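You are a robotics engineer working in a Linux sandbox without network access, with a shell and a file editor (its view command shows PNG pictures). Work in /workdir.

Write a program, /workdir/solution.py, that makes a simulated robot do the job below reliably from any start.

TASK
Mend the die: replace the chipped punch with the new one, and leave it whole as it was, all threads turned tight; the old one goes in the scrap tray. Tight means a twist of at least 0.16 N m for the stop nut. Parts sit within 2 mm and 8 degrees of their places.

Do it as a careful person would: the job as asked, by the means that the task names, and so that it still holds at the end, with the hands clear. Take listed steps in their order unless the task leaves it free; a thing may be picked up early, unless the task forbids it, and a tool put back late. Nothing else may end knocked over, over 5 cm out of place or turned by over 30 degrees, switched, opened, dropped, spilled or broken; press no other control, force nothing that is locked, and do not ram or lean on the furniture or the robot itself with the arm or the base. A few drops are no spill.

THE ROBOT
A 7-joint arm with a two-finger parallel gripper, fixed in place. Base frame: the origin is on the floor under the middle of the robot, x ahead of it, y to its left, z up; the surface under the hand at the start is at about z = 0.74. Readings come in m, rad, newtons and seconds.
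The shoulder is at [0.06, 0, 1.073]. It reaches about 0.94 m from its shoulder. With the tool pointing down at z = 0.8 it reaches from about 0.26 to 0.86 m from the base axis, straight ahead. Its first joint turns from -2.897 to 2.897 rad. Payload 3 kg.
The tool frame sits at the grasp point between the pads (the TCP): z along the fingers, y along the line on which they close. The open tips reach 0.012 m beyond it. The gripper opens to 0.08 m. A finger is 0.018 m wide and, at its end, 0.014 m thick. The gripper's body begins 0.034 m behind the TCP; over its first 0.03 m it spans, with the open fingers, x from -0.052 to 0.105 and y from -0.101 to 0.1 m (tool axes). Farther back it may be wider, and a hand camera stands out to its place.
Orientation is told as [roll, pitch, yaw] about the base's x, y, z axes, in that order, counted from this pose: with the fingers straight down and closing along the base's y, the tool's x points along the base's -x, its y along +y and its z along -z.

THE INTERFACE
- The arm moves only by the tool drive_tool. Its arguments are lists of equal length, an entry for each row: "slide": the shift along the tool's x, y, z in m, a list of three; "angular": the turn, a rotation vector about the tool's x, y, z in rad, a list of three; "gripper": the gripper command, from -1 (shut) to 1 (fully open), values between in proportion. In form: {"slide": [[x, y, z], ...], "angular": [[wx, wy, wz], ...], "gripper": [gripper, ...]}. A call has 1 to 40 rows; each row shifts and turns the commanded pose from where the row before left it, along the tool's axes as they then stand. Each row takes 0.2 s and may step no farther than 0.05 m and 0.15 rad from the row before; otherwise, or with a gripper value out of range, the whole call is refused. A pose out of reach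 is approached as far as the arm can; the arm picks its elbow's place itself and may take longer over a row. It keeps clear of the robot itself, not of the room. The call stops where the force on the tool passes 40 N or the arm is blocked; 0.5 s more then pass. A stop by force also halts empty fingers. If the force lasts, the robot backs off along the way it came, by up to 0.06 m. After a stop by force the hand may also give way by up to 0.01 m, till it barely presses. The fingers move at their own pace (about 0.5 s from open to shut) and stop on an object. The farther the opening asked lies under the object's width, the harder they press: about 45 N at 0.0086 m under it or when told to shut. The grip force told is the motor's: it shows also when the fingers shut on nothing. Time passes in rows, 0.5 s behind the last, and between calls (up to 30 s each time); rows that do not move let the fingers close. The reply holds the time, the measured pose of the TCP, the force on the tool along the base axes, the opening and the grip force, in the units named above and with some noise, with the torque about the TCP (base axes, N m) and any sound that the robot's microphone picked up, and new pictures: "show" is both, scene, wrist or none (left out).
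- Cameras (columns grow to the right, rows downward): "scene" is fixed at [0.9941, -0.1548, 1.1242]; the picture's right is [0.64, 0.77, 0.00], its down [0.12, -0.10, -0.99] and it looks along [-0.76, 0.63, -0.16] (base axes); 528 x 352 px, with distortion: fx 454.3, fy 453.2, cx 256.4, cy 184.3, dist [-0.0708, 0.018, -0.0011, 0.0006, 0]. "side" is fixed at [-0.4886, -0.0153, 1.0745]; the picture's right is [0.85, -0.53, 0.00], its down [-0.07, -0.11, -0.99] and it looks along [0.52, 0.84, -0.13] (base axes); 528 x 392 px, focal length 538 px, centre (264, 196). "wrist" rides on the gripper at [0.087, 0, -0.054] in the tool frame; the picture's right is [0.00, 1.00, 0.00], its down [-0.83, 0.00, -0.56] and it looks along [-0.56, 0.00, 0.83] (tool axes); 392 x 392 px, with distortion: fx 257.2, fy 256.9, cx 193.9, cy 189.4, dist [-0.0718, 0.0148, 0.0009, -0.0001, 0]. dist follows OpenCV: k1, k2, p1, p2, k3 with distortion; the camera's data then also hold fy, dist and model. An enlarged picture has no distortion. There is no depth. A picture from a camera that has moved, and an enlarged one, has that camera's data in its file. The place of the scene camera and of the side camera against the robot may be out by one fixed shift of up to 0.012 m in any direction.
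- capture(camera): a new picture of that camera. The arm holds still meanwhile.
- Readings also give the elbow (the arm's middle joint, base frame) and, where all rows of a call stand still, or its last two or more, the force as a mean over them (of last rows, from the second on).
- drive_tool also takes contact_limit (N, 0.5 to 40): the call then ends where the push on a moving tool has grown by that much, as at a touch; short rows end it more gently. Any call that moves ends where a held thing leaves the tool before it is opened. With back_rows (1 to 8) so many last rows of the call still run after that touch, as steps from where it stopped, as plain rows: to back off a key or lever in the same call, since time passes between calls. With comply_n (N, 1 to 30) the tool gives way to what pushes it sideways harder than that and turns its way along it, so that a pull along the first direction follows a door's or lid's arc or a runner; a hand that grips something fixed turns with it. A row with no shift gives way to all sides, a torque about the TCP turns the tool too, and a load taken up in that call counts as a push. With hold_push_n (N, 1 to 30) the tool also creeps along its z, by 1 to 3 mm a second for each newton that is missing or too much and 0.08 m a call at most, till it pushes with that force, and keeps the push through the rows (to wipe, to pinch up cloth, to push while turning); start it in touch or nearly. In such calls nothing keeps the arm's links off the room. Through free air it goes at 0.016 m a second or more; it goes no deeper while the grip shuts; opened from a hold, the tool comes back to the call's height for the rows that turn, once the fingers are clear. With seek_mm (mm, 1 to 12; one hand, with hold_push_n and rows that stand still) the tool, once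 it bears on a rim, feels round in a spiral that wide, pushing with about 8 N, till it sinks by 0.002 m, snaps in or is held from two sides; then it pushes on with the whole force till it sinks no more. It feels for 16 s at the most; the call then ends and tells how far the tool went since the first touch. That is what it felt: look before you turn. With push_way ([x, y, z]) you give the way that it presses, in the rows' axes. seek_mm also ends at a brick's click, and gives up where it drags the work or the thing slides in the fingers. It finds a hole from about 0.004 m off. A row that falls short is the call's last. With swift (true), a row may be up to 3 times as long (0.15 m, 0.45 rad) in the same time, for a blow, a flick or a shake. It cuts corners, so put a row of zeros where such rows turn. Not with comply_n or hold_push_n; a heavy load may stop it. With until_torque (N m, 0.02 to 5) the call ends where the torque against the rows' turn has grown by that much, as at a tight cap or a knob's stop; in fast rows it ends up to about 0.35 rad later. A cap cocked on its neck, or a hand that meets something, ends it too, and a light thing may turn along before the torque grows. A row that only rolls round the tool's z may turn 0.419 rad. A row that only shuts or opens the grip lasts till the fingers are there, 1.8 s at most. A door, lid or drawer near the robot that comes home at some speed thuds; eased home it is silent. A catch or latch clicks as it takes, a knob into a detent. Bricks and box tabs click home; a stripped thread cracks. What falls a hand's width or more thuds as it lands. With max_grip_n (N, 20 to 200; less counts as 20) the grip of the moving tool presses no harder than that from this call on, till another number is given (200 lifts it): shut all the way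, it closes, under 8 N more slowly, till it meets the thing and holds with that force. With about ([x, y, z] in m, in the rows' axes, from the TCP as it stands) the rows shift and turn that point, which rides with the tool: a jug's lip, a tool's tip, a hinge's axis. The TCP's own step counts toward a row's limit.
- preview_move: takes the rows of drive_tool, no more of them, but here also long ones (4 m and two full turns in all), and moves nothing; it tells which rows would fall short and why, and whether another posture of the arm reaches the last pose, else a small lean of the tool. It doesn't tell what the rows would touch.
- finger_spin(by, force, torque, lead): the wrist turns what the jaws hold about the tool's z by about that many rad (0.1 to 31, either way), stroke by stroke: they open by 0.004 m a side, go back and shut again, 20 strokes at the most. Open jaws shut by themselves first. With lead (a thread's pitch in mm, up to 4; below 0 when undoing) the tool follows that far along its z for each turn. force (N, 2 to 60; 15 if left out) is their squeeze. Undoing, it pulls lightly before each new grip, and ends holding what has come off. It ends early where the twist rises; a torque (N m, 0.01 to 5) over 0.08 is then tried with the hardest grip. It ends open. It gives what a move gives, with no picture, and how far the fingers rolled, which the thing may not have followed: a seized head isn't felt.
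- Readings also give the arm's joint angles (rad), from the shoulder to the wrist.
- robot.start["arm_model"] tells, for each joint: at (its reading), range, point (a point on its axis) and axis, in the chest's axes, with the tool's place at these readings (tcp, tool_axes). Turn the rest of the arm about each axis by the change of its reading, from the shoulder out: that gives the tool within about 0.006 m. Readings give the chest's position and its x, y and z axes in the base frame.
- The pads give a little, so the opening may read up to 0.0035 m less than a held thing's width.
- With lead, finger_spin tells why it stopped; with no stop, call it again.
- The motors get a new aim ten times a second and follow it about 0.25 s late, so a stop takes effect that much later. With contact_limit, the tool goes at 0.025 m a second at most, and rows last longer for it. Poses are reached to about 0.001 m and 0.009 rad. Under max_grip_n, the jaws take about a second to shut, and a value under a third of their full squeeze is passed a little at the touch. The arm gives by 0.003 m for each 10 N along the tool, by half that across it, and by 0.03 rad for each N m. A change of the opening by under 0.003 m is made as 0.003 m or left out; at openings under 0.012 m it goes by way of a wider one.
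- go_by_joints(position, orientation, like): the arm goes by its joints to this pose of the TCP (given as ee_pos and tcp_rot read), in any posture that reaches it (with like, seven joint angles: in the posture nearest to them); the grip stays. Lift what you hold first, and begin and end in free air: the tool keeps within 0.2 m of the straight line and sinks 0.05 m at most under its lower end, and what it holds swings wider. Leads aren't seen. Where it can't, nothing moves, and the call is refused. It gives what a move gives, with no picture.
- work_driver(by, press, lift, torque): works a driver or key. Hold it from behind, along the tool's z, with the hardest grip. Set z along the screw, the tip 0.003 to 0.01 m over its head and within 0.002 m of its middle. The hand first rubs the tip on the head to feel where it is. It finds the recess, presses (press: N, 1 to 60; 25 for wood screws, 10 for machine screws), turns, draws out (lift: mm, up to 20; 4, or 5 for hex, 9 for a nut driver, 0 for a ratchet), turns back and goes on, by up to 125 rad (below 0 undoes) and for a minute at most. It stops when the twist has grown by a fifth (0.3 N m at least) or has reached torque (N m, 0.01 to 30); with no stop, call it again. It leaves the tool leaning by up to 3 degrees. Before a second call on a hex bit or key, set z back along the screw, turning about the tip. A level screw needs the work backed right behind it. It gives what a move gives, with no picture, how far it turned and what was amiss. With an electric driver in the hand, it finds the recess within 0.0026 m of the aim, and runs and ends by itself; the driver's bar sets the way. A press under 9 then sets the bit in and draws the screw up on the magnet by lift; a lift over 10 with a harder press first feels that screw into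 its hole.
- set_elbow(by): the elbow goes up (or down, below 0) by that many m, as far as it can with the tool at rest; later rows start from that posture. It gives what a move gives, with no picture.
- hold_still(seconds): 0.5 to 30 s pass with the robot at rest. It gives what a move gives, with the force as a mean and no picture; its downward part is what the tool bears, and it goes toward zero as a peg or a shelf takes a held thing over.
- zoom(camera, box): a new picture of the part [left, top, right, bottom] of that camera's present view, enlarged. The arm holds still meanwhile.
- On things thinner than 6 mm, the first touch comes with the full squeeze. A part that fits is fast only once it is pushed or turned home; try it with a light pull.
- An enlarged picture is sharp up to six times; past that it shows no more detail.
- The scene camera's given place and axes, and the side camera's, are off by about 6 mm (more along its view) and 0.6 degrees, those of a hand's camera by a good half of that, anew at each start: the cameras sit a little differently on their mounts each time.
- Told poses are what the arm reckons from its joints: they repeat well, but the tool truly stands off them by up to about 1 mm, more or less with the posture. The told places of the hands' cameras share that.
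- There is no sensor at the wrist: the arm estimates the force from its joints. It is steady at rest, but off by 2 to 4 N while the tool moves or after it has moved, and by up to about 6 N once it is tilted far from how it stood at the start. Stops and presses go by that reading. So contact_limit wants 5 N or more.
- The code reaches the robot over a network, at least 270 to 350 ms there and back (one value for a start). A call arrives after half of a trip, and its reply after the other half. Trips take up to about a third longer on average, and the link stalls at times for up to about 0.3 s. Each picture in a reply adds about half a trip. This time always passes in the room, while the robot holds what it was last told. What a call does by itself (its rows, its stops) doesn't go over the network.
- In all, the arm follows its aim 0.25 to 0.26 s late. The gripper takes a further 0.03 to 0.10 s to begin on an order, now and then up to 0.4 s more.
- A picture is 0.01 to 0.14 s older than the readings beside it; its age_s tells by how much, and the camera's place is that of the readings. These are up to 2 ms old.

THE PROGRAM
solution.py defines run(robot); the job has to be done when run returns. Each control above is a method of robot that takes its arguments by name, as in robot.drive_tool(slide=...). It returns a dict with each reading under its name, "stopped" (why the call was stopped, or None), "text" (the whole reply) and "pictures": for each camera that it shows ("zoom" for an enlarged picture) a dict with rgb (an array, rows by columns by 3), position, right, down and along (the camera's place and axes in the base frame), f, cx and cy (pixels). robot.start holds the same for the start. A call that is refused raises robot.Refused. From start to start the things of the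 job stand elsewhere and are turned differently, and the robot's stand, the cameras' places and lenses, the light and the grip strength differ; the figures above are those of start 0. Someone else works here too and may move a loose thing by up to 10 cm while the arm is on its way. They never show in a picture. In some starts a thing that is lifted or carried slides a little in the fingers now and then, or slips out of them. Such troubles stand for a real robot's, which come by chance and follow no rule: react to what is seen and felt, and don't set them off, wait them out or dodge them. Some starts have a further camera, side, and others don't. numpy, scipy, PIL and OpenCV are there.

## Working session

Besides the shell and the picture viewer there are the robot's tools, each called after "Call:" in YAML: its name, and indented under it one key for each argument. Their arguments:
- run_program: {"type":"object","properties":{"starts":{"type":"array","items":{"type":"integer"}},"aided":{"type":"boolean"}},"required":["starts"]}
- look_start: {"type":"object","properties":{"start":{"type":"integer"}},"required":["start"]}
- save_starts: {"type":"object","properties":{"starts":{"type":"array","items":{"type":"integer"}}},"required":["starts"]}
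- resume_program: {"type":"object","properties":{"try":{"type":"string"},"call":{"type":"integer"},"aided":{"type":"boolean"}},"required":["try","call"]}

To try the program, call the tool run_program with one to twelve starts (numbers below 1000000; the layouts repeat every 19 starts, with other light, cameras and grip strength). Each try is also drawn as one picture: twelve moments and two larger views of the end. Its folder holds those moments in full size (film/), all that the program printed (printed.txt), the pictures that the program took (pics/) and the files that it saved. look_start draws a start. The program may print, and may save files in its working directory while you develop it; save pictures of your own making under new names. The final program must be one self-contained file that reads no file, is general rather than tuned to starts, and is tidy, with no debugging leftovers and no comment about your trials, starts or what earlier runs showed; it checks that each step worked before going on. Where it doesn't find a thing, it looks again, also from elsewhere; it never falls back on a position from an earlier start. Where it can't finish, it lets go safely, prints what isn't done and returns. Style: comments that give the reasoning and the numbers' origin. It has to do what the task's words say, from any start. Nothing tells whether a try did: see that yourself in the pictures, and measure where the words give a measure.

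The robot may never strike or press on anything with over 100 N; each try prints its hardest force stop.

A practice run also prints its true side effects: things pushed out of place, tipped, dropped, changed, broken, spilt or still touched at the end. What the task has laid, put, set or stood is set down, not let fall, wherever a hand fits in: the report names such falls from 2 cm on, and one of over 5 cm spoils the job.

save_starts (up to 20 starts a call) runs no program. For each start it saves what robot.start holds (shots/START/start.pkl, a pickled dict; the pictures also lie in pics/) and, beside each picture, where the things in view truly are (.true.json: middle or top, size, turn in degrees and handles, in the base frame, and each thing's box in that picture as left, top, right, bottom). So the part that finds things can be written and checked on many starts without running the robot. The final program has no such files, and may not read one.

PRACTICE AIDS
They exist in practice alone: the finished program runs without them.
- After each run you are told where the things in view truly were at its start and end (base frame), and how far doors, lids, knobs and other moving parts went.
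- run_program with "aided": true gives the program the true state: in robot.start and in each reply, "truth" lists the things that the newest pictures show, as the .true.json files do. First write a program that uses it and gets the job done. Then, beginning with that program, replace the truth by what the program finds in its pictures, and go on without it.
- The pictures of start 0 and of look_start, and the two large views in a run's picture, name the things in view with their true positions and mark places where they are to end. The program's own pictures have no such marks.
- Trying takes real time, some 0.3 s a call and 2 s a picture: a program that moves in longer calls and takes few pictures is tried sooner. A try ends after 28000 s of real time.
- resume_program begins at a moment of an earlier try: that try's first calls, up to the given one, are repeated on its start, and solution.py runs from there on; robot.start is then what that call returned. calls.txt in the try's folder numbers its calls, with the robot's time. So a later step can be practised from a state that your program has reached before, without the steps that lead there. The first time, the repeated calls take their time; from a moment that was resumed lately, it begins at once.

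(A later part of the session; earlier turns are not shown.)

Call:
run_program:
  starts: [1,2,3,5,6,8,9,10,12,14]

```text
start 1: the program ran to its end; ended at 3228 s after 793 calls; force stops 0; side effects: die pad on the floor; picture: runs/035_start1/film.png
truly, at the start (base frame, m): die ring middle [0.659, 0.21, 0.769], turned -90.0 degrees; die spring middle [0.659, 0.262, 0.778], turned -90.0 degrees; die spring middle [0.659, 0.158, 0.778], turned -90.0 degrees; punch plate middle [0.66, 0.21, 0.803], turned -90.0 degrees; punch middle [0.752, 0.316, 0.758], turned 132.0 degrees; backing pad middle [0.66, 0.21, 0.824], turned -90.0 degrees; shank plate middle [0.66, 0.21, 0.847], turned -90.0 degrees; stop nut middle [0.659, 0.262, 0.847], turned -90.0 degrees; stop nut middle [0.66, 0.158, 0.847], turned -90.0 degrees; chipped punch middle [0.66, 0.21, 0.804], turned -90.0 degrees; die scrap top [0.679, -0.125, 0.744], turned -90.0 degrees
truly, at the end (base frame, m): die ring middle [0.659, 0.21, 0.769], turned -90.0 degrees; die spring middle [0.66, 0.262, 0.778], turned -90.0 degrees; die spring middle [0.66, 0.158, 0.778], turned -90.0 degrees; punch plate middle [0.66, 0.21, 0.803], turned -90.0 degrees; punch middle [0.66, 0.21, 0.804], turned -154.0 degrees; shank plate middle [0.549, 0.07, 0.757], turned -90.0 degrees; stop nut middle [0.549, 0.278, 0.747], turned -41.0 degrees; stop nut middle [0.549, 0.21, 0.747], turned -90.0 degrees; chipped punch middle [0.676, -0.132, 0.756], turned -92.0 degrees; die scrap top [0.68, -0.125, 0.744], turned -90.0 degrees; punch stand middle [0.76, 0.02, 0.751], turned -90.0 degrees; die leaflet middle [0.915, 0.192, 0.873], turned -88.0 degrees; scrap tray middle [0.68, -0.125, 0.755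], turned -90.0 degrees
  found [-106.   93.   19.] tilt 0
left nut: DROP rise [-51.  -1. 185.]
  found [-41.   8. 115.] tilt 88
right nut: DROP travel [ 41. -24. 185.]
  found [ 43. -18. 107.] tilt 0
shank plate: DROP rise [  0.  -0. 185.]
  found [ -0.   0. 107.] tilt 0
backing pad: DROP rise [  0.  -0. 185.]
  found [-29. -10.  75.] tilt 0
chipped punch: DROP travel [196.  12. 185.]
  found [151.  30.  11.] tilt 76
chipped punch: it is not where it should be
  found [341.  18.  16.] tilt 76
new punch: DROP rise [-106.   92.  162.]
  found [-68. 138.  19.] tilt 180
new punch: it is not where it should be
  found [   6. -214.   13.] tilt 77
backing pad: DROP travel [ -0.   1. 184.]
  found [342.  23.   8.] tilt 179
backing pad: it is not where it should be
Stopped: the backing pad was not found. Not done: fit the backing pad; fit the shank plate

start 2: the program ran to its end; ended at 694 s after 87 calls; force stops 0; side effects: none; picture: runs/035_start2/film.png
truly, at the start (base frame, m): die ring middle [0.659, 0.41, 0.769], turned -90.0 degrees; die spring middle [0.659, 0.462, 0.778], turned -90.0 degrees; die spring middle [0.659, 0.358, 0.778], turned -90.0 degrees; punch plate middle [0.66, 0.41, 0.803], turned -90.0 degrees; punch middle [0.788, 0.329, 0.758], turned -145.0 degrees; backing pad middle [0.66, 0.41, 0.824], turned -90.0 degrees; shank plate middle [0.66, 0.41, 0.847], turned -90.0 degrees; stop nut middle [0.659, 0.462, 0.847], turned -90.0 degrees; stop nut middle [0.659, 0.358, 0.847], turned -90.0 degrees; chipped punch middle [0.66, 0.41, 0.804], turned -90.0 degrees; die scrap top [0.679, 0.075, 0.744], turned -90.0 degrees
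truly, at the end (base frame, m): die ring middle [0.659, 0.41, 0.769], turned -90.0 degrees; die spring middle [0.659, 0.462, 0.778], turned -90.0 degrees; die spring middle [0.659, 0.358, 0.778], turned -90.0 degrees; punch plate middle [0.66, 0.41, 0.803], turned -90.0 degrees; punch middle [0.788, 0.329, 0.758], turned -145.0 degrees; backing pad middle [0.66, 0.41, 0.824], turned -90.0 degrees; shank plate middle [0.66, 0.41, 0.847], turned -90.0 degrees; stop nut middle [0.659, 0.462, 0.855], turned 75.0 degrees; stop nut middle [0.659, 0.358, 0.847], turned -90.0 degrees; chipped punch middle [0.66, 0.41, 0.804], turned -90.0 degrees; die scrap top [0.679, 0.075, 0.744], turned -90.0 degrees; die leaflet middle [0.933, 0.428, 0.873], turned -86.0 degrees; punch stand middle [0.76, 0.22, 0.751], turned -90.0 degrees
  found [ 81. 129.  19.] tilt 0
Stopped: the left nut does not come off. Not done: take off the left nut; take off the rig

start 3: the program ran to its end; ended at 3124 s after 962 calls; force stops 0; side effects: die nut0 was dropped, not set down; die top was dropped, not set down; die nut1 was dropped, not set down; die pad was dropped, not set down; picture: runs/035_start3/film.png
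truly, at the start (base frame, m): die ring middle [0.65, -0.353, 0.769], turned -135.0 degrees; die spring middle [0.687, -0.316, 0.778], turned -135.0 degrees; die spring middle [0.613, -0.39, 0.778], turned -135.0 degrees; punch plate middle [0.65, -0.353, 0.803], turned -135.0 degrees; punch middle [0.491, -0.442, 0.758], turned 7.0 degrees; backing pad middle [0.65, -0.353, 0.824], turned -135.0 degrees; shank plate middle [0.65, -0.353, 0.847], turned -135.0 degrees; stop nut middle [0.687, -0.316, 0.847], turned -135.0 degrees; stop nut middle [0.613, -0.39, 0.847], turned -135.0 degrees; chipped punch middle [0.65, -0.353, 0.804], turned -135.0 degrees; die scrap top [0.427, -0.604, 0.744], turned -135.0 degrees
truly, at the end (base frame, m): die ring middle [0.65, -0.353, 0.769], turned -135.0 degrees; die spring middle [0.687, -0.316, 0.778], turned -113.0 degrees; die spring middle [0.613, -0.39, 0.778], turned -147.0 degrees; punch plate middle [0.65, -0.353, 0.803], turned -135.0 degrees; punch middle [0.65, -0.353, 0.804], turned -10.0 degrees; backing pad middle [0.65, -0.354, 0.824], turned -126.0 degrees; shank plate middle [0.651, -0.353, 0.847], turned -135.0 degrees; stop nut middle [0.687, -0.316, 0.847], turned 1.0 degrees; stop nut middle [0.613, -0.39, 0.847], turned -46.0 degrees; chipped punch middle [0.43, -0.604, 0.762], turned 170.0 degrees; die scrap top [0.427, -0.605, 0.744], turned -135.0 degrees; punch stand middle [0.587, -0.558, 0.751], turned -135.0 degrees; die leaflet middle [0.76, -0.62, 0.873], turned -128.0 degrees; scrap tray middle [0.427, -0.605, 0.755], turned -135.0 degrees
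  found [175. -50.  18.] tilt 0
left nut: DROP travel [-28. -50. 186.]
  found [ -35. -145.    6.] tilt 0
right nut: DROP travel [ 24. -25. 186.]
  found [  29. -121.    4.] tilt 178
right nut: there is no room to grip it
  found [  29. -121.    5.] tilt 178
right nut: it is not where it should be
  found [ -76. -107.   15.] tilt 90
right nut: it is not where it should be
  found [ -78. -105.    7.] tilt 0
shank plate: DROP travel [ 123. -150.  185.]
  found [  97. -116.   17.] tilt 0
backing pad: DROP rise [  1.   0. 186.]
  found [ 2.  1. 86.] tilt 8
chipped punch: DROP rise [ -1.   1. 161.]
  found [-0. -0. 64.] tilt 0
new punch: DROP rise [175. -50. 186.]
  found [256.  24.  12.] tilt 76
backing pad: DROP travel [-71. -55. 185.]
  found [-114.  -86.    6.] tilt 0
shank plate: it is not where it should be
  found [ 110. -235.   18.] tilt 0
shank plate: DROP travel [  60. -130.  185.]
  found [  81. -172.   18.] tilt 0
left nut: DROP travel [-22. -65. 185.]
  found [  -3. -102.    6.] tilt 0
The left nut is tight: it holds 0.28 N m.
right nut: DROP rise [ -70. -110.  186.]
  found [ -70. -110.    7.] tilt 0
The right nut is tight: it holds 0.23 N m.
The die is mended.

start 5: the program ran to its end; ended at 2117 s after 697 calls; force stops 0; side effects: die punch old was dropped, not set down; die top was dropped, not set down; die nut1 was dropped, not set down; die nut0 was dropped, not set down; die pad was dropped, not set down; picture: runs/035_start5/film.png
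truly, at the start (base frame, m): die ring middle [0.659, 0.41, 0.769], turned -90.0 degrees; die spring middle [0.659, 0.462, 0.778], turned -90.0 degrees; die spring middle [0.659, 0.358, 0.778], turned -90.0 degrees; punch plate middle [0.659, 0.41, 0.803], turned -90.0 degrees; punch middle [0.711, 0.365, 0.758], turned -63.0 degrees; backing pad middle [0.659, 0.41, 0.824], turned -90.0 degrees; shank plate middle [0.659, 0.41, 0.847], turned -90.0 degrees; stop nut middle [0.659, 0.462, 0.847], turned -90.0 degrees; stop nut middle [0.659, 0.358, 0.847], turned -90.0 degrees; chipped punch middle [0.659, 0.41, 0.804], turned -90.0 degrees; die scrap top [0.641, 0.242, 0.744], turned -14.0 degrees; scrap tray middle [0.641, 0.242, 0.755], turned -14.0 degrees
truly, at the end (base frame, m): die ring middle [0.659, 0.41, 0.769], turned -90.0 degrees; die spring middle [0.659, 0.462, 0.778], turned -90.0 degrees; die spring middle [0.659, 0.358, 0.778], turned -90.0 degrees; punch plate middle [0.66, 0.411, 0.803], turned -90.0 degrees; punch middle [0.66, 0.411, 0.804], turned -104.0 degrees; backing pad middle [0.66, 0.411, 0.824], turned -112.0 degrees; shank plate middle [0.66, 0.411, 0.847], turned -90.0 degrees; stop nut middle [0.659, 0.462, 0.847], turned 135.0 degrees; stop nut middle [0.659, 0.358, 0.847], turned -104.0 degrees; chipped punch middle [0.643, 0.242, 0.762], turned 1.0 degrees; die scrap top [0.641, 0.242, 0.744], turned -14.0 degrees; scrap tray middle [0.641, 0.242, 0.755], turned -14.0 degrees; die leaflet middle [0.897, 0.361, 0.873], turned -90.0 degrees; punch stand middle [0.759, 0.22, 0.751], turned -90.0 degrees
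  found [45. 51. 18.] tilt 0
left nut: DROP travel [ -6. -96. 185.]
  found [ -8. -92.   6.] tilt 0
right nut: DROP travel [  4. -44. 185.]
  found [   4. -204.    6.] tilt 0
shank plate: DROP rise [ -0.   0. 185.]
  found [  0.  -0. 108.] tilt 0
backing pad: DROP rise [ -0.  -0. 185.]
  found [-1.  1. 84.] tilt 0
chipped punch: DROP travel [164. -19. 185.]
  found [ 355. -174.   18.] tilt 180
new punch: DROP rise [ 45.  51. 185.]
  found [40. 67. 12.] tilt 76
backing pad: DROP travel [-47. -38. 184.]
  found [-79. -63.   6.] tilt 0
shank plate: stopped in row 8: the held thing left the tool; the commanded pose is now the
  found [ 140. -170.   18.] tilt 0
shank plate: DROP rise [ 140. -169.  185.]
  found [ 140. -174.   18.] tilt 0
left nut: DROP rise [   1. -111.  185.]
  found [  -3. -108.    6.] tilt 0
The left nut is tight: it holds 0.34 N m.
right nut: DROP rise [ -70. -111.   91.]
  found [ -70. -111.    6.] tilt 0
The right nut is tight: it holds 0.26 N m.
The die is mended.

start 6: the program ran to its end; ended at 912 s after 274 calls; force stops 0; side effects: none; picture: runs/035_start6/film.png
truly, at the start (base frame, m): die ring middle [0.459, 0.615, 0.769], turned -45.0 degrees; die spring middle [0.423, 0.652, 0.778], turned -45.0 degrees; die spring middle [0.496, 0.578, 0.778], turned -45.0 degrees; punch plate middle [0.459, 0.615, 0.803], turned -45.0 degrees; punch middle [0.648, 0.47, 0.758], turned -62.0 degrees; backing pad middle [0.459, 0.615, 0.824], turned -45.0 degrees; shank plate middle [0.459, 0.615, 0.847], turned -45.0 degrees; stop nut middle [0.423, 0.652, 0.847], turned -45.0 degrees; stop nut middle [0.496, 0.578, 0.847], turned -45.0 degrees; chipped punch middle [0.459, 0.615, 0.804], turned -45.0 degrees; die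 scrap top [0.71, 0.392, 0.744], turned -45.0 degrees
truly, at the end (base frame, m): die ring middle [0.459, 0.615, 0.769], turned -45.0 degrees; die spring middle [0.422, 0.652, 0.778], turned -45.0 degrees; die spring middle [0.496, 0.578, 0.778], turned -45.0 degrees; punch plate middle [0.459, 0.615, 0.803], turned -45.0 degrees; punch middle [0.648, 0.47, 0.758], turned -62.0 degrees; shank plate middle [0.459, 0.615, 0.847], turned -45.0 degrees; stop nut middle [0.381, 0.537, 0.747], turned -155.0 degrees; stop nut middle [0.332, 0.587, 0.747], turned -160.0 degrees; die scrap top [0.71, 0.392, 0.744], turned -45.0 degrees; punch stand middle [0.664, 0.551, 0.751], turned -45.0 degrees; scrap tray middle [0.71, 0.392, 0.755], turned -45.0 degrees; die leaflet middle [0.502, 0.825, 0.873], turned -45.0 degrees
  found [236.  32.  19.] tilt 0
left nut: DROP travel [-13. -82. 184.]
  found [-16. -76.   7.] tilt 0
right nut: DROP travel [ 10. -38. 185.]
  found [  59. -131.    6.] tilt 0
shank plate: DROP travel [ 46. -37. 184.]
Stopped: the shank plate was not found. Not done: take off the shank plate; take off the b

start 8: the program ran to its end; ended at 908 s after 110 calls; force stops 0; side effects: none; picture: runs/035_start8/film.png
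truly, at the start (base frame, m): die ring middle [0.659, 0.21, 0.769], turned -90.0 degrees; die spring middle [0.659, 0.262, 0.778], turned -90.0 degrees; die spring middle [0.659, 0.158, 0.778], turned -90.0 degrees; punch plate middle [0.66, 0.21, 0.803], turned -90.0 degrees; punch middle [0.732, 0.353, 0.758], turned -97.0 degrees; backing pad middle [0.66, 0.21, 0.824], turned -90.0 degrees; shank plate middle [0.66, 0.21, 0.847], turned -90.0 degrees; stop nut middle [0.659, 0.262, 0.847], turned -90.0 degrees; stop nut middle [0.66, 0.158, 0.847], turned -90.0 degrees; chipped punch middle [0.66, 0.21, 0.804], turned -90.0 degrees; die scrap top [0.679, -0.125, 0.744], turned -90.0 degrees
truly, at the end (base frame, m): die ring middle [0.659, 0.21, 0.769], turned -90.0 degrees; die spring middle [0.659, 0.262, 0.778], turned -90.0 degrees; die spring middle [0.659, 0.158, 0.778], turned -90.0 degrees; punch plate middle [0.66, 0.21, 0.803], turned -90.0 degrees; punch middle [0.732, 0.353, 0.758], turned -97.0 degrees; backing pad middle [0.66, 0.21, 0.824], turned -90.0 degrees; shank plate middle [0.66, 0.21, 0.847], turned -90.0 degrees; stop nut middle [0.66, 0.262, 0.855], turned -35.0 degrees; stop nut middle [0.66, 0.158, 0.847], turned -90.0 degrees; chipped punch middle [0.66, 0.21, 0.804], turned -90.0 degrees; die scrap top [0.679, -0.125, 0.744], turned -90.0 degrees; die leaflet middle [0.899, 0.227, 0.873], turned -91.0 degrees; punch stand middle [0.76, 0.02, 0.751], turned -90.0 degrees
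  found [-143.   73.   19.] tilt 0
left nut: DROP rise [-52.  -0. 185.]
  found [-52.  -0. 116.] tilt 0
Stopped: the left nut does not come off. Not done: take off the left nut; take off the rig

start 9: the program ran to its end; ended at 2825 s after 820 calls; force stops 0; side effects: die pad was dropped, not set down; die nut1 was dropped, not set down; die nut0 was dropped, not set down; die punch was dropped, not set down; picture: runs/035_start9/film.png
truly, at the start (base frame, m): die ring middle [0.759, 0.31, 0.769], turned -90.0 degrees; die spring middle [0.759, 0.362, 0.778], turned -90.0 degrees; die spring middle [0.759, 0.258, 0.778], turned -90.0 degrees; punch plate middle [0.76, 0.31, 0.803], turned -90.0 degrees; punch middle [0.654, 0.196, 0.758], turned 157.0 degrees; backing pad middle [0.76, 0.31, 0.824], turned -90.0 degrees; shank plate middle [0.76, 0.31, 0.847], turned -90.0 degrees; stop nut middle [0.76, 0.362, 0.847], turned -90.0 degrees; stop nut middle [0.76, 0.258, 0.847], turned -90.0 degrees; chipped punch middle [0.76, 0.31, 0.804], turned -90.0 degrees; die scrap top [0.779, -0.025, 0.744], turned -90.0 degrees
truly, at the end (base frame, m): die ring middle [0.759, 0.31, 0.769], turned -90.0 degrees; die spring middle [0.76, 0.362, 0.778], turned -90.0 degrees; die spring middle [0.759, 0.258, 0.778], turned -90.0 degrees; punch plate middle [0.76, 0.31, 0.803], turned -90.0 degrees; punch middle [0.76, 0.31, 0.804], turned -138.0 degrees; backing pad middle [0.76, 0.31, 0.824], turned -132.0 degrees; shank plate middle [0.759, 0.31, 0.847], turned -90.0 degrees; stop nut middle [0.759, 0.362, 0.847], turned -40.0 degrees; stop nut middle [0.76, 0.258, 0.847], turned 54.0 degrees; chipped punch middle [0.78, -0.024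, 0.762], turned -61.0 degrees; die scrap top [0.78, -0.025, 0.744], turned -90.0 degrees; punch stand middle [0.86, 0.12, 0.751], turned -90.0 degrees; die leaflet middle [1.033, 0.224, 0.873], turned -96.0 degrees; scrap tray middle [0.78, -0.025, 0.755], turned -90.0 degrees
  found [ 113. -105.   18.] tilt 0
left nut: DROP rise [-52.   1. 184.]
  found [-35.   1. 116.] tilt 91
left nut: it is not where it should be
  found [   4. -160.    6.] tilt 0
right nut: DROP rise [ 51.   0. 185.]
  found [ 52.  -0. 116.] tilt 0
shank plate: DROP rise [ -0.   0. 184.]
  found [ -0.   0. 107.] tilt 0
backing pad: DROP travel [-94. -74. 184.]
  found [ -80. -132.   13.] tilt 27
chipped punch: DROP rise [ -1.  -1. 185.]
  found [-1. -0. 64.] tilt 0
new punch: DROP travel [ 39. -35. 184.]
  found [57. -5. 31.] tilt 0
new punch: there is no room to grip it
  found [  70. -124.   19.] tilt 179
new punch: it is not where it should be
  found [  -2. -222.   13.] tilt 75
backing pad: DROP rise [-139. -111.  184.]
  found [-137. -114.    6.] tilt 0
shank plate: DROP rise [ 140. -169.  119.]
  found [ 141. -169.   17.] tilt 0
left nut: DROP rise [  -0. -110.  185.]
  found [  -0. -109.    7.] tilt 0
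The left nut is tight: it holds 0.20 N m.
right nut: DROP rise [ -70. -112.  185.]
  found [ -70. -111.    6.] tilt 0
The right nut is tight: it holds 0.20 N m.
The die is mended.

start 10: the program ran to its end; ended at 3066 s after 745 calls; force stops 0; side effects: die pad on the floor; die nut0 was dropped, not set down; die pad was dropped, not set down; die top was dropped, not set down; picture: runs/035_start10/film.png
truly, at the start (base frame, m): die ring middle [0.609, 0.36, 0.769], turned -90.0 degrees; die spring middle [0.609, 0.412, 0.778], turned -90.0 degrees; die spring middle [0.609, 0.308, 0.778], turned -90.0 degrees; punch plate middle [0.609, 0.36, 0.803], turned -90.0 degrees; punch middle [0.707, 0.357, 0.758], turned 60.0 degrees; backing pad middle [0.609, 0.36, 0.824], turned -90.0 degrees; shank plate middle [0.609, 0.36, 0.847], turned -90.0 degrees; stop nut middle [0.609, 0.412, 0.847], turned -90.0 degrees; stop nut middle [0.609, 0.308, 0.847], turned -90.0 degrees; chipped punch middle [0.609, 0.36, 0.804], turned -90.0 degrees; die scrap top [0.629, 0.025, 0.744], turned -90.0 degrees
truly, at the end (base frame, m): 
  found [ 3. 98. 19.] tilt 0
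left nut: DROP travel [-28. -47. 184.]
  found [-30. -89.   6.] tilt 0
right nut: DROP rise [ 52.  -0. 185.]
  found [ 52.  -0. 116.] tilt 0
shank plate: DROP travel [117. -92. 184.]
  found [ 80. -71.  17.] tilt 0
backing pad: DROP travel [-116.  -90.  184.]
  found [-79. -64.   6.] tilt 0
chipped punch: DROP travel [251.  14. 186.]
  found [197. -18.  12.] tilt 81
new punch: DROP travel [  1.  40. 185.]
  found [33. 64. 12.] tilt 76
backing pad: DROP travel [-23. -18. 184.]
Stopped: the backing pad was not found. Not done: fit the backing pad; fit the shank plate

start 12: the program ran to its end; ended at 2638 s after 768 calls; force stops 0; side effects: die punch was dropped, not set down; die punch old was dropped, not set down; die nut1 was dropped, not set down; die pad was dropped, not set down; die top was dropped, not set down; picture: runs/035_start12/film.png
truly, at the start (base frame, m): die ring middle [0.65, -0.495, 0.769], turned -135.0 degrees; die spring middle [0.687, -0.458, 0.778], turned -135.0 degrees; die spring middle [0.613, -0.531, 0.778], turned -135.0 degrees; punch plate middle [0.65, -0.495, 0.803], turned -135.0 degrees; punch middle [0.551, -0.507, 0.758], turned 6.0 degrees; backing pad middle [0.65, -0.495, 0.824], turned -135.0 degrees; shank plate middle [0.65, -0.495, 0.847], turned -135.0 degrees; stop nut middle [0.687, -0.458, 0.847], turned -135.0 degrees; stop nut middle [0.613, -0.531, 0.847], turned -135.0 degrees; chipped punch middle [0.65, -0.495, 0.804], turned -135.0 degrees; die scrap top [0.427, -0.746, 0.744], turned -135.0 degrees
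truly, at the end (base frame, m): die ring middle [0.65, -0.495, 0.769], turned -135.0 degrees; die spring middle [0.687, -0.458, 0.778], turned -135.0 degrees; die spring middle [0.613, -0.531, 0.778], turned -135.0 degrees; punch plate middle [0.65, -0.494, 0.803], turned -135.0 degrees; punch middle [0.65, -0.494, 0.804], turned -79.0 degrees; backing pad middle [0.653, -0.719, 0.746], turned -160.0 degrees; shank plate middle [0.431, -0.473, 0.757], turned -135.0 degrees; stop nut middle [0.586, -0.337, 0.746], turned 48.0 degrees; stop nut middle [0.622, -0.368, 0.747], turned -55.0 degrees; chipped punch middle [0.429, -0.745, 0.762], turned -96.0 degrees; die scrap top [0.427, -0.746, 0.744], turned -135.0 degrees; punch stand middle [0.591, -0.709, 0.751], turned -136.0 degrees; die leaflet middle [0.859, -0.677, 0.873], turned -134.0 degrees; scrap tray middle [0.427, -0.746, 0.755], turned -135.0 degrees
  found [ 79. -61.  18.] tilt 0
left nut: DROP rise [-53.  -0. 185.]
  found [-52.  -0. 116.] tilt 0
right nut: DROP travel [-10. -57. 185.]
  found [ -6. -54.   7.] tilt 0
shank plate: DROP travel [  87. -105.  186.]
  found [  38. -184.   18.] tilt 0
backing pad: DROP rise [  0.   0. 165.]
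  found [-0. -0. 84.] tilt 0
chipped punch: DROP travel [194.   4. 185.]
  found [185.  37.  18.] tilt 180
new punch: DROP travel [  0.   0. 186.]
  found [ 32. -85.  18.] tilt 179
new punch: it is not where it should be
  found [  -5. -148.   12.] tilt 76
backing pad: DROP travel [  0.   1. 186.]
  found [156. 161.   6.] tilt 180
backing pad: there is no room to grip it
  found [156. 161.   5.] tilt 180
backing pad: there is no room to grip it
  found [156. 161.   6.] tilt 180
backing pad: there is no room to grip it
  found [156. 161.   6.] tilt 180
backing pad: there is no room to grip it
  found [156. 161.   7.] tilt 0
backing pad: there is no room to grip it
  found [156. 161.   6.] tilt 180
backing pad: there is no room to grip it
  found [156. 160.   8.] tilt 0
backing pad: there is no room to grip it
  found [156. 161.   6.] tilt 180
backing pad: there is no room to grip it
  found [156. 161.   6.] tilt 180
backing pad: there is no room to grip it
  found [156. 161.   6.] tilt 180
backing pad: there is no room to grip it
  found [156. 161.   6.] tilt 180
backing pad: there is no room to grip it
Stopped: the backing pad would not go to its place. Not done: fit the backing pad; fit the

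start 14: the program ran to its end; ended at 2759 s after 874 calls; force stops 0; side effects: die nut0 was dropped, not set down; die pad was dropped, not set down; die punch was dropped, not set down; die top was dropped, not set down; picture: runs/035_start14/film.png
truly, at the start (base frame, m): die ring middle [0.759, 0.11, 0.769], turned -90.0 degrees; die spring middle [0.759, 0.162, 0.778], turned -90.0 degrees; die spring middle [0.759, 0.058, 0.778], turned -90.0 degrees; punch plate middle [0.76, 0.11, 0.803], turned -90.0 degrees; punch middle [0.698, 0.193, 0.758], turned -56.0 degrees; shank plate middle [0.76, 0.11, 0.847], turned -90.0 degrees; stop nut middle [0.76, 0.162, 0.847], turned -90.0 degrees; stop nut middle [0.76, 0.058, 0.847], turned -90.0 degrees; chipped punch middle [0.76, 0.11, 0.804], turned -90.0 degrees; die scrap top [0.779, -0.225, 0.744], turned -90.0 degrees
truly, at the end (base frame, m): die ring middle [0.759, 0.11, 0.769], turned -90.0 degrees; die spring middle [0.759, 0.162, 0.778], turned -90.0 degrees; die spring middle [0.76, 0.058, 0.778], turned -90.0 degrees; punch plate middle [0.76, 0.11, 0.803], turned -90.0 degrees; punch middle [0.76, 0.11, 0.804], turned 95.0 degrees; backing pad middle [0.76, 0.111, 0.824], turned -69.0 degrees; shank plate middle [0.76, 0.11, 0.847], turned -90.0 degrees; stop nut middle [0.76, 0.162, 0.847], turned -14.0 degrees; stop nut middle [0.76, 0.058, 0.847], turned -107.0 degrees; chipped punch middle [0.78, -0.227, 0.756], turned 0.0 degrees; die scrap top [0.78, -0.225, 0.744], turned -90.0 degrees; die leaflet middle [0.949, 0.219, 0.873], turned -83.0 degrees; punch stand middle [0.86, -0.08, 0.751], turned -90.0 degrees; scrap tray middle [0.78, -0.225, 0.755], turned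 -90.0 degrees
  found [-83. -62.  18.] tilt 0
left nut: DROP travel [  -1. -111.  186.]
  found [  -3. -108.    6.] tilt 0
right nut: DROP rise [ 52.  -0. 186.]
  found [ 52.   0. 115.] tilt 0
shank plate: DROP travel [-140. -171.  186.]
  found [-135. -163.   18.] tilt 0
backing pad: DROP travel [ 140. -109.  186.]
  found [110. -83.   6.] tilt 0
chipped punch: DROP rise [  0.   0. 186.]
  found [-137. -117.   12.] tilt 76
new punch: DROP travel [-46. -36. 186.]
  found [ -61. -118.   12.] tilt 76
new punch: stopped in row 4: the held thing left the tool; the commanded pose is now the m
  found [ -47. -164.   18.] tilt 180
new punch: it is not where it should be
  found [   6. -222.   12.] tilt 78
backing pad: DROP rise [ 140. -111.   91.]
  found [ 139. -114.    6.] tilt 0
shank plate: DROP travel [-70. -85. 186.]
  found [-65. -76.  17.] tilt 0
left nut: it is not where it should be
  found [ 499. -107.   14.] tilt 91
left nut: DROP rise [ 499. -103.  117.]
  found [ 499. -106.   14.] tilt 91
left nut: it is not where it should be
  found [   0. -115.    6.] tilt 0
The left nut is tight: it holds 0.35 N m.
right nut: DROP rise [  69. -110.  139.]
  found [  68. -111.    6.] tilt 0
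The right nut is tight: it holds 0.25 N m.
The die is mended.
```

```bash
cd /workdir && grep -n "" runs/035_start2/trace.txt | sed -n '/take off the left/,$p' | cut -c1-470 | head -50
```

```text
70:--- step take off the left nut
71:54 preview_move take/travel/gets_to/can_go 
72:55 drive_tool take/travel/_dropping/go {} t 80.6 [0.6607, 0.4621, 0.9254] [-0.003, 0.0, -0.006] F [0.8, -1.6, 0.8] M [0.17, -0.03, 0.05] w 0.04 0.2 None {}
73:56 drive_tool take/travel/_dropping/go {} t 82.0 [0.6607, 0.462, 0.9001] [0.004, -0.002, -0.004] F [1.1, -0.5, 0.9] M [0.18, -0.03, -0.01] w 0.04 0.0 None {}
74:57 zoom carry_out/park/take/see 
75:   fit see NUT 0.85 at [0.661  0.4621 0.8417] moved [0.1 0.  0.1] tilt 0.4 turn [-0.4  0.2  0. ]
76:58 drive_tool carry_out/park/take/lower {'contact_limit': 10} t 86.2 [0.6607, 0.4624, 0.8556] [0.004, -0.002, -0.004] F [0.8, -1.4, 0.5] M [0.11, -0.03, 0.0] w 0.04 0.0 None {}
77:59 drive_tool park/take/unscrew/grip {'max_grip_n': 200} t 87.7 [0.6606, 0.4618, 0.8556] [0.002, -0.002, -0.005] F [-0.1, -3.6, 0.5] M [0.05, -0.04, 0.02] w 0.0272 46.9 None {}
78:60 drive_tool unscrew/twist/_dropping/go {} t 92.9 [0.6607, 0.4618, 0.856] [-0.001, 0.0, 0.793] F [0.8, 0.9, 1.6] M [-0.05, 0.16, 0.0] w 0.0272 47.1 None {}
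79:61 finger_spin park/take/unscrew/spin {'by': -31, 'force': 15, 'torque': 1.0, 'lead': -1.25} t 158.3 [0.6615, 0.4622, 0.8645] [0.012, 0.012, -1.997] F [0.2, -0.5, 0.9] M [0.01, -0.13, -0.05] w 0.0424 0.0 None {'fingers rolled': -16.057, 'strokes': 6}
80:62 zoom park/take/unscrew/onto_nut 
81:   fit onto_nut NUT 0.88 at [0.6613 0.4613 0.8464] moved [ 0.3 -0.7  4.7] tilt 0.0 turn [0. 0. 0.]
82:63 drive_tool unscrew/onto_nut/_dropping/go {} t 160.1 [0.6614, 0.4611, 0.86] [0.004, 0.006, -1.997] F [0.0, -1.0, 2.5] M [0.06, -0.08, -0.08] w 0.0393 0.0 None {}
83:64 finger_spin park/take/unscrew/spin {'by': -31, 'force': 15, 'torque': 1.0, 'lead': -1.25} t 234.2 [0.6609, 0.4614, 0.867] [0.009, 0.002, -1.993] F [-0.5, -3.4, -1.2] M [0.44, -0.08, 0.11] w 0.0434 0.1 None {'fingers rolled': -15.708, 'strokes': 6}
84:65 zoom park/take/unscrew/onto_nut 
85:   fit onto_nut NUT 0.89 at [0.6612 0.4613 0.8493] moved [-0.1 -0.1  2.9] tilt 0.0 turn [0. 0. 0.]
86:66 drive_tool unscrew/onto_nut/_dropping/go {} t 236.0 [0.6611, 0.4614, 0.8628] [0.0, 0.004, -1.993] F [-1.6, -3.1, -0.5] M [0.4, -0.15, 0.11] w 0.0405 0.1 None {}
87:67 finger_spin park/take/unscrew/spin {'by': -31, 'force': 15, 'torque': 1.0, 'lead': -1.25} t 307.4 [0.6616, 0.4627, 0.8687] [-0.001, 0.009, -1.992] F [0.4, -3.7, 0.7] M [0.34, 0.01, 0.07] w 0.0433 0.0 None {'fingers rolled': -12.566, 'strokes': 7}
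88:68 zoom park/take/unscrew/onto_nut 
89:   fit onto_nut NUT 0.87 at [0.6611 0.4612 0.8503] moved [-0.  -0.1  1. ] tilt 0.0 turn [0. 0. 0.]
90:69 drive_tool unscrew/onto_nut/_dropping/go {} t 309.2 [0.6616, 0.4611, 0.8635] [-0.004, 0.0, -1.991] F [0.4, -2.3, 1.6] M [0.28, -0.01, 0.1] w 0.0402 0.0 None {}
91:70 finger_spin park/take/unscrew/spin {'by': -31, 'force': 15, 'torque': 1.0, 'lead': -1.25} t 383.0 [0.6601, 0.4596, 0.8696] [0.002, 0.007, -2.013] F [0.8, -0.4, 1.2] M [0.07, -0.1, 0.0] w 0.0419 0.2 None {'fingers rolled': -15.708, 'strokes': 6}
92:71 zoom park/take/unscrew/onto_nut 
93:   fit onto_nut NUT 0.87 at [0.661  0.4612 0.8499] moved [-0.2  0.  -0.4] tilt 0.0 turn [0. 0. 0.]
94:72 drive_tool unscrew/onto_nut/_dropping/go {} t 384.8 [0.6609, 0.4616, 0.8631] [0.0, 0.0, -2.013] F [0.2, -0.9, 0.1] M [0.18, -0.08, 0.07] w 0.0389 0.1 None {}
95:73 finger_spin park/take/unscrew/spin {'by': -31, 'force': 15, 'torque': 1.0, 'lead': -1.25} t 458.7 [0.661, 0.461, 0.87] [0.003, 0.004, -2.026] F [0.4, -1.3, 0.6] M [0.15, -0.03, -0.09] w 0.0428 0.1 None {'fingers rolled': -15.708, 'strokes': 6}
96:74 zoom park/take/unscrew/onto_nut 
97:   fit onto_nut NUT 0.88 at [0.6612 0.4611 0.85  ] moved [ 0.2 -0.1  0. ] tilt 0.0 turn [0. 0. 0.]
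98:75 drive_tool unscrew/onto_nut/_dropping/go {} t 460.5 [0.6608, 0.461, 0.8637] [0.003, 0.004, -2.026] F [0.4, -2.0, 1.2] M [0.19, -0.07, 0.02] w 0.0399 0.1 None {}
99:76 finger_spin park/take/unscrew/spin {'by': -31, 'force': 15, 'torque': 1.0, 'lead': -1.25} t 534.2 [0.661, 0.4611, 0.87] [0.007, 0.014, -2.028] F [-1.4, -1.2, 2.4] M [0.11, -0.24, -0.05] w 0.0419 0.1 None {'fingers rolled': -15.708, 'strokes': 6}
100:77 zoom park/take/unscrew/onto_nut 
101:   fit onto_nut NUT 0.88 at [0.6609 0.4611 0.8502] moved [-0.3  0.   0.2] tilt 0.0 turn [0. 0. 0.]
102:78 drive_tool unscrew/onto_nut/_dropping/go {} t 536.0 [0.6609, 0.4611, 0.864] [0.005, 0.007, -2.028] F [-1.7, -2.1, 2.5] M [0.25, -0.19, -0.04] w 0.0389 0.1 None {}
103:79 finger_spin park/take/unscrew/spin {'by': -31, 'force': 15, 'torque': 1.0, 'lead': -1.25} t 610.0 [0.6609, 0.4604, 0.8697] [-0.002, 0.009, -2.033] F [0.3, -1.1, 1.0] M [0.14, -0.07, 0.02] w 0.0419 0.1 None {'fingers rolled': -15.708, 'strokes': 6}
104:80 zoom park/take/unscrew/onto_nut 
105:   fit onto_nut NUT 0.88 at [0.6612 0.461  0.8502] moved [ 0.3 -0.2 -0. ] tilt 0.0 turn [0. 0. 0.]
106:81 drive_tool unscrew/onto_nut/_dropping/go {} t 611.9 [0.6608, 0.4605, 0.8639] [-0.002, 0.0, -2.033] F [-0.1, -2.0, 0.8] M [0.23, -0.16, 0.0] w 0.0388 0.0 None {}
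107:82 finger_spin park/take/unscrew/spin {'by': -31, 'force': 15, 'torque': 1.0, 'lead': -1.25} t 686.3 [0.6608, 0.4612, 0.8699] [0.007, 0.007, -2.039] F [-0.4, -2.0, -0.4] M [0.24, -0.12, -0.02] w 0.0419 0.0 None {'fingers rolled': -15.708, 'strokes': 6}
108:83 zoom park/take/unscrew/onto_nut 
109:   fit onto_nut NUT 0.88 at [0.6609 0.4613 0.85  ] moved [-0.4  0.3 -0.1] tilt 0.0 turn [0. 0. 0.]
110:84 drive_tool unscrew/onto_nut/_dropping/go {} t 688.1 [0.6611, 0.4613, 0.8633] [-0.002, 0.0, -2.038] F [-0.3, -3.0, 0.7] M [0.35, -0.19, 0.0] w 0.0388 0.1 None {}
111:>>> Stopped: the left nut does not come off. Not done: take off the left nut; take off the right nut; take off the shank plate; take off the backing pad; put the chipped punch in the scrap tray; fit the new punch; fit the backing pad; fit the shank plate; screw the left nut tight; screw the right nut tight; check the tray; check the die.
112:85 drive_tool withdraw/rise/_dropping/go {} t 690.5 [0.6607, 0.4612, 0.8937] [-0.002, 0.0, -2.038] F [0.2, -2.0, -0.6] M [0.21, -0.03, -0.11] w 0.0388 0.0 None {}
113:86 drive_tool withdraw/rise/_dropping/go {} t 691.9 [0.6612, 0.4608, 0.9249] [-0.002, 0.0, -2.038] F [-0.6, -1.5, -1.3] M [0.27, -0.1, 0.04] w 0.0388 0.1 None {}
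114:87 drive_tool stand_clear/rise/_dropping/go {} t 693.5 [0.6605, 0.4613, 0.9852] [-0.002, 0.0, -2.038] F [-0.8, -1.7, -0.7] M [0.22, -0.13, -0.08] w 0.0388 0.0 None {}
```

```bash
cd /workdir && grep "finger_spin\|onto_nut NUT\|>>>" runs/035_start8/trace.txt | sed 's/park.take.unscrew.spin {[^}]*}//' | cut -c1-400; echo; grep "unscrew/spin\|onto_nut NUT\|>>>" runs/035_start10/trace.txt | sed 's/park.take.unscrew.spin {[^}]*}//' | cut -c1-400 | head -16
```

```text
>>>   found [-143.   73.   19.] tilt 0
61 finger_spin  t 169.6 [0.6594, 0.262, 0.8599] [0.0, 0.01, -1.988] F [0.2, -0.6, -0.5] M [0.09, 0.01, 0.15] w 0.0425 0.1 None {'fingers rolled': -16.057, 'strokes': 6}
   fit onto_nut NUT 0.87 at [0.66   0.2628 0.8457] moved [0.6 0.1 3.7] tilt 0.0 turn [0. 0. 0.]
64 finger_spin  t 242.7 [0.6595, 0.2624, 0.8631] [0.007, -0.004, -1.979] F [1.4, -1.9, 0.8] M [0.12, 0.23, 0.17] w 0.0425 0.0 None {'fingers rolled': -15.708, 'strokes': 6}
   fit onto_nut NUT 0.88 at [0.6599 0.2628 0.8488] moved [-0.1  0.   3.1] tilt 0.0 turn [0. 0. 0.]
67 finger_spin  t 275.3 [0.6592, 0.2628, 0.8689] [0.0, 0.0, -2.154] F [1.4, 0.2, -0.8] M [-0.06, 0.2, 0.15] w 0.0275 18.4 it has come off its thread and is still held {'fingers rolled': -6.109, 'strokes': 3}
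>>> left nut: DROP rise [-52.  -0. 185.]
>>>   found [-52.  -0. 116.] tilt 0
84 finger_spin  t 376.3 [0.6591, 0.2621, 0.8692] [0.002, 0.002, -1.998] F [1.9, 0.1, -0.5] M [-0.05, 0.3, 0.14] w 0.0418 0.1 None {'fingers rolled': -16.057, 'strokes': 6}
   fit onto_nut NUT 0.87 at [0.66   0.2627 0.85  ] moved [0.6 0.1 0.5] tilt 0.0 turn [0. 0. 0.]
87 finger_spin  t 449.9 [0.6592, 0.2626, 0.8692] [0.002, 0.003, -1.986] F [0.8, -0.9, 1.3] M [0.01, 0.13, -0.01] w 0.0418 0.1 None {'fingers rolled': -15.708, 'strokes': 6}
   fit onto_nut NUT 0.87 at [0.6597 0.2627 0.8499] moved [-0.3  0.  -0. ] tilt 0.0 turn [0. 0. 0.]
90 finger_spin  t 523.8 [0.6588, 0.261, 0.8692] [0.003, -0.004, -1.982] F [0.4, -0.5, 0.8] M [0.0, 0.02, 0.06] w 0.0418 0.1 None {'fingers rolled': -15.708, 'strokes': 6}
   fit onto_nut NUT 0.87 at [0.66   0.2628 0.8499] moved [0.3 0.1 0. ] tilt 0.0 turn [0. 0. 0.]
93 finger_spin  t 597.5 [0.6589, 0.2619, 0.8692] [0.005, 0.005, -2.168] F [-0.2, -0.6, 1.1] M [-0.02, -0.02, 0.21] w 0.0422 0.1 None {'fingers rolled': -15.533, 'strokes': 6}
   fit onto_nut NUT 0.86 at [0.6598 0.2628 0.8498] moved [-0.2  0.  -0.2] tilt 0.0 turn [0. 0. 0.]
96 finger_spin  t 663.1 [0.6593, 0.2625, 0.8665] [0.0, 0.005, 2.36] F [0.5, -0.2, 0.0] M [-0.08, 0.12, 0.21] w 0.0428 0.2 None {'fingers rolled': -7.679, 'strokes': 7}
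   fit onto_nut NUT 0.85 at [0.6593 0.2626 0.8491] moved [-0.5 -0.2 -0.6] tilt 0.0 turn [0. 0. 0.]
99 finger_spin  t 742.0 [0.6607, 0.2613, 0.8664] [0.0, 0.005, 2.342] F [1.0, -0.1, 0.6] M [-0.08, 0.22, 0.13] w 0.0418 0.0 None {'fingers rolled': -9.425, 'strokes': 10}
   fit onto_nut NUT 0.84 at [0.6593 0.2627 0.8491] moved [-0.   0.1 -0. ] tilt 0.0 turn [0. 0. 0.]
102 finger_spin  t 822.0 [0.6594, 0.2626, 0.8671] [0.0, 0.004, 2.332] F [0.5, -0.6, -0.4] M [0.02, 0.07, 0.11] w 0.0418 0.0 None {'fingers rolled': -9.425, 'strokes': 10}
   fit onto_nut NUT 0.85 at [0.6592 0.2626 0.8492] moved [-0.1 -0.1  0. ] tilt 0.0 turn [0. 0. 0.]
105 finger_spin  t 900.8 [0.6595, 0.2625, 0.8665] [0.0, 0.009, 2.332] F [0.1, -0.3, 0.0] M [-0.07, 0.09, 0.12] w 0.0418 0.1 None {'fingers rolled': -9.425, 'strokes': 10}
   fit onto_nut NUT 0.85 at [0.6591 0.2626 0.8494] moved [-0.1  0.1  0.2] tilt 0.0 turn [0. 0. 0.]
>>> Stopped: the left nut does not come off. Not done: take off the left nut; take off the right nut; take off the shank plate; take off the backing pad; put the chipped punch in the scrap tray; fit the new punch; fit the backing pad; fit the shank plate; screw the left nut tight; screw the right nut tight; check the tray; check the die.

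>>>   found [ 3. 98. 19.] tilt 0
61 finger_spin  t 168.7 [0.6095, 0.4121, 0.8595] [-0.002, 0.005, -1.806] F [-0.5, 1.0, -1.4] M [-0.12, -0.46, 0.12] w 0.0425 0.0 None {'fingers rolled': -16.232, 'strokes': 6}
   fit onto_nut NUT 0.86 at [0.6097 0.4125 0.845 ] moved [0.4 0.2 3.4] tilt 0.0 turn [0. 0. 0.]
64 finger_spin  t 242.6 [0.6094, 0.4123, 0.8617] [0.007, 0.012, -1.808] F [0.3, 0.1, -2.2] M [-0.13, -0.16, -0.04] w 0.0425 0.1 None {'fingers rolled': -15.708, 'strokes': 6}
   fit onto_nut NUT 0.86 at [0.6094 0.4125 0.8482] moved [-0.2 -0.   3.2] tilt 0.0 turn [0. 0. 0.]
67 finger_spin  t 275.1 [0.6097, 0.4119, 0.8691] [-0.002, 0.0, -1.805] F [-0.1, -0.7, -1.8] M [0.11, -0.01, -0.08] w 0.0275 17.1 it has come off its thread and is still held {'fingers rolled': -6.283, 'strokes': 3}
>>> left nut: DROP travel [-28. -47. 184.]
>>>   found [-30. -89.   6.] tilt 0
124 finger_spin  t 483.1 [0.6095, 0.3081, 0.8593] [0.014, -0.002, -1.81] F [1.0, -0.4, -1.8] M [0.0, -0.13, 0.11] w 0.0425 0.1 None {'fingers rolled': -16.232, 'strokes': 6}
   fit onto_nut NUT 0.88 at [0.6097 0.3082 0.845 ] moved [ 0.6 -0.2  3.2] tilt 0.0 turn [0. 0. 0.]
127 finger_spin  t 556.7 [0.6093, 0.3081, 0.8624] [0.007, 0.007, -1.979] F [-0.5, -0.4, -1.6] M [0.01, -0.26, 0.05] w 0.0425 0.1 None {'fingers rolled': -15.533, 'strokes': 6}
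   fit onto_nut NUT 0.88 at [0.6099 0.3084 0.848 ] moved [0.2 0.2 3. ] tilt 0.0 turn [0. 0. 0.]
130 finger_spin  t 589.1 [0.6094, 0.3083, 0.8675] [0.0, 0.004, -1.974] F [-0.1, 0.4, -1.5] M [-0.09, -0.26, -0.05] w 0.0275 16.9 it has come off its thread and is still held {'fingers rolled': -6.283, 'strokes': 3}
>>> right nut: DROP rise [ 52.  -0. 185.]
>>>   found [ 52.  -0. 116.] tilt 0
147 finger_spin  t 660.5 [0.6092, 0.3085, 0.8695] [-0.005, 0.002, -1.818] F [-1.0, -1.5, 0.2] M [0.09, -0.4, 0.03] w 0.0269 29.3 it has come off its thread and is still held {'fingers rolled': -6.807, 'strokes': 5}
```

```bash
cd /workdir && n=$(grep -n "found \[342" runs/035_start1/trace.txt | cut -d: -f1); sed -n "$((n+8)),$((n+34))p" runs/035_start1/trace.txt | sed 's/_dropping\///; s/ M \[[^]]*\]//' | cut -c1-210; echo; n=$(grep -n "shank plate: DROP" runs/035_start6/trace.txt | cut -d: -f1); sed -n "$n,\$p" runs/035_start6/trace.txt | grep "fit any" | cut -c1-160 | head -8
```

```text
575 drive_tool withdraw/rise/go {} t 1995.0 [0.6744, -0.1309, 0.9258] [-0.01, -0.503, -0.262] F [1.7, -2.0, 0.4] w 0.046 0.1 None {}
576 preview_move <genexpr>/view_from/gets_to/can_go 
577 preview_move view_from/travel/gets_to/can_go 
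578 drive_tool view_from/travel/go {} t 1998.0 [0.6636, -0.1274, 0.9257] [-0.002, 0.202, -0.211] F [2.4, -1.2, -1.6] w 0.0801 0.1 None {}
579 drive_tool view_from/travel/go {} t 1999.2 [0.6638, -0.1274, 0.9078] [0.0, 0.202, -0.211] F [1.9, -1.4, -0.4] w 0.0801 0.1 None {}
580 zoom _told/search/examine/any_pose 
   fit any_pose PAD 0.41 at [ 0.6544 -0.1532  0.7633] moved [-19.8 -22.1  -0.4] tilt 5.9 turn [ 4.7 -3.6 -0. ]
   fit any_pose PAD 0.38 at [ 0.69   -0.1378  0.7718] moved [15.8 -6.7 -3.9] tilt 175.3 turn [-4.7 -0.5 -0.1]
   fit any_pose PAD 0.53 at [ 0.6659 -0.1203  0.7864] moved [-8.3  4.8  5.7] tilt 88.4 turn [-1.6 -1.6  0. ]
   fit any_pose PAD 0.54 at [ 0.6913 -0.1498  0.7744] moved [ 17.1 -20.9   4.1] tilt 55.1 turn [-56.6  25.6  70.5]
581 preview_move <genexpr>/view_from/gets_to/can_go 
582 drive_tool view_from/rise/go {} t 2031.3 [0.6639, -0.1278, 0.9252] [0.0, 0.201, -0.211] F [2.6, -1.4, -1.4] w 0.0801 0.1 None {}
583 preview_move view_from/travel/gets_to/can_go 
584 drive_tool view_from/travel/go {} t 2035.5 [0.693, -0.1603, 0.9251] [0.0, 0.196, 1.371] F [2.3, 0.3, 0.3] w 0.0801 0.0 None {}
585 drive_tool view_from/travel/go {} t 2036.8 [0.6922, -0.1604, 0.9076] [0.0, 0.196, 1.37] F [1.6, -1.6, -0.7] w 0.0801 0.1 None {}
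586 zoom _told/search/examine/any_pose 
   fit any_pose PAD 0.50 at [ 0.7073 -0.1681  0.7646] moved [ 11.1 -18.2   0.9] tilt 8.4 turn [ 0.7  8.4 -0. ]
   fit any_pose PAD 0.46 at [ 0.7077 -0.1689  0.775 ] moved [ 11.5 -19.   -0.7] tilt 173.6 turn [ 1.5  6.2 -0.1]
   fit any_pose PAD 0.50 at [ 0.6794 -0.1331  0.7764] moved [-16.8  10.8  -4.3] tilt 85.9 turn [19.5 -4.1 -0.5]
   fit any_pose PAD 0.54 at [ 0.7085 -0.168   0.7684] moved [ 12.3 -20.3  -1.9] tilt 19.7 turn [ 13.8  -2.3 -41.9]
587 preview_move <genexpr>/view_from/gets_to/can_go 
588 drive_tool view_from/rise/go {} t 2068.9 [0.6934, -0.1602, 0.9253] [0.0, 0.196, 1.37] F [2.4, -0.9, 2.4] w 0.0801 0.1 None {}
589 preview_move view_from/travel/gets_to/can_go 
590 drive_tool view_from/travel/go {} t 2072.6 [0.7177, -0.1738, 0.9248] [0.003, 0.197, 2.846] F [2.3, -2.1, 0.0] w 0.0801 0.1 None {}
591 drive_tool view_from/travel/go {} t 2073.9 [0.7177, -0.1738, 0.908] [0.004, 0.197, 2.844] F [3.1, -2.2, 2.3] w 0.0801 0.1 None {}
592 zoom _told/search/examine/any_pose 
   fit any_pose PAD 0.46 at [ 0.7177 -0.1641  0.7579] moved [10.4  5.5 -5.8] tilt 3.4 turn [-1.   3.3 -0. ]

   fit any_pose PLATE 0.39 at [0.4581 0.5784 0.7578] moved [-7.3 22.5  0.2] tilt 3.3 turn [ 3.  -1.3 -0.9]
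   fit any_pose PLATE 0.30 at [0.7343 0.4123 0.7484] moved [12.1  8.2  3.5] tilt 2.2 turn [-2.2 -0.   0.3]
   fit any_pose PLATE 0.25 at [0.7184 0.3967 0.743 ] moved [22.1 17.6 -1.9] tilt 3.7 turn [ -3.6   1.3 -44.4]
   fit any_pose PLATE 0.30 at [0.7399 0.3723 0.7453] moved [ -3.2 -10.2   0.4] tilt 4.7 turn [ -2.8   4.3 -90. ]
   fit any_pose PLATE 0.28 at [0.6988 0.3654 0.7468] moved [-18.5   7.9   1.9] tilt 4.2 turn [2.3 3.4 0.3]
   fit any_pose PLATE 0.31 at [0.7106 0.4319 0.7463] moved [9.3 6.3 1.3] tilt 1.3 turn [-0.7  1.1 -0.2]
   fit any_pose PLATE 0.27 at [0.6537 0.4243 0.7473] moved [-21.8  23.7   2.4] tilt 4.1 turn [  2.7   3.2 -30. ]
   fit any_pose PLATE 0.43 at [0.6904 0.5363 0.7463] moved [3.8 7.7 0.4] tilt 0.2 turn [-0.2 -0.1  0.1]
```

```bash
cd /workdir && n=$(grep -n "backing pad: it is not where" runs/035_start1/trace.txt | cut -d: -f1); sed -n "$((n-22)),$((n))p" runs/035_start1/trace.txt | sed 's/_dropping\///; s/ M \[[^]]*\]//' | grep -v preview | cut -c1-170
```

```text
560 drive_tool view_from/rise/go {} t 1915.1 [0.6706, -0.1367, 0.9249] [-0.005, 0.194, 0.59] F [1.9, -0.3, -0.6] w 0.0801 0.1 None {}
562 drive_tool view_from/travel/go {} t 1919.2 [0.6844, -0.1435, 0.9255] [0.002, 0.194, 2.189] F [2.4, -1.2, -0.1] w 0.0801 0.1 None {}
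563 drive_tool view_from/travel/go {} t 1920.6 [0.6843, -0.1441, 0.8881] [0.002, 0.194, 2.189] F [1.4, -2.1, 1.7] w 0.0801 0.1 None {}
564 zoom search/<genexpr>/examine/any_pose 
   fit any_pose PAD 0.44 at [ 0.6815 -0.1331  0.7445] moved [2.7 1.  0.2] tilt 0.8 turn [-0.8  0.3 -0. ]
   fit any_pose PAD 0.50 at [ 0.6814 -0.1327  0.7549] moved [ 2.5  1.4 -1.5] tilt 179.0 turn [-0.6 -0.8 -0. ]
   fit any_pose PAD 0.48 at [ 0.6796 -0.1306  0.7619] moved [ 0.7 -2.5  0.6] tilt 96.0 turn [10.3  6.   0.8]
   fit any_pose PAD 0.43 at [ 0.6769 -0.1325  0.7467] moved [-1.9 -0.6 -4.3] tilt 29.3 turn [-48.2   2.   94.6]
566 drive_tool view_from/rise/go {} t 1953.0 [0.6839, -0.144, 0.925] [0.002, 0.194, 2.187] F [0.5, -2.5, 0.2] w 0.0801 0.1 None {}
568 drive_tool view_from/travel/go {} t 1956.2 [0.6416, -0.1241, 1.0259] [-0.005, 0.6, 2.887] F [1.2, -1.7, 1.6] w 0.0801 0.1 None {}
569 zoom <genexpr>/examine/surveys/survey 
   fit spot_block TRAY 0.96 at [ 0.6796 -0.1251  0.7404] moved [  2.5 -10.    0. ] tilt 0.0 turn [ 0.   0.  89.7]
   fit spot_block STAND 0.90 at [0.7601 0.0197 0.7404] moved [-0.4 -1.6  0. ] tilt 0.0 turn [ 0.   0.  89.8]
>>>   found [342.  23.   8.] tilt 179
571 drive_tool take/travel/go {} t 1987.4 [0.6742, -0.1312, 0.9241] [-0.01, -0.505, -0.264] F [2.7, -3.3, 0.2] w 0.046 0.1 None {}
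572 drive_tool take/travel/go {} t 1989.7 [0.6742, -0.1311, 0.8061] [-0.012, -0.505, -0.262] F [1.9, -2.4, 0.7] w 0.046 0.1 None {}
573 zoom carry_out/seat/take/see 
   fit see PAD 0.42 at [ 0.6916 -0.1177  0.7548] moved [10.2 15.  -0. ] tilt 179.1 turn [0.9 0.  0. ]
>>> backing pad: it is not where it should be
```

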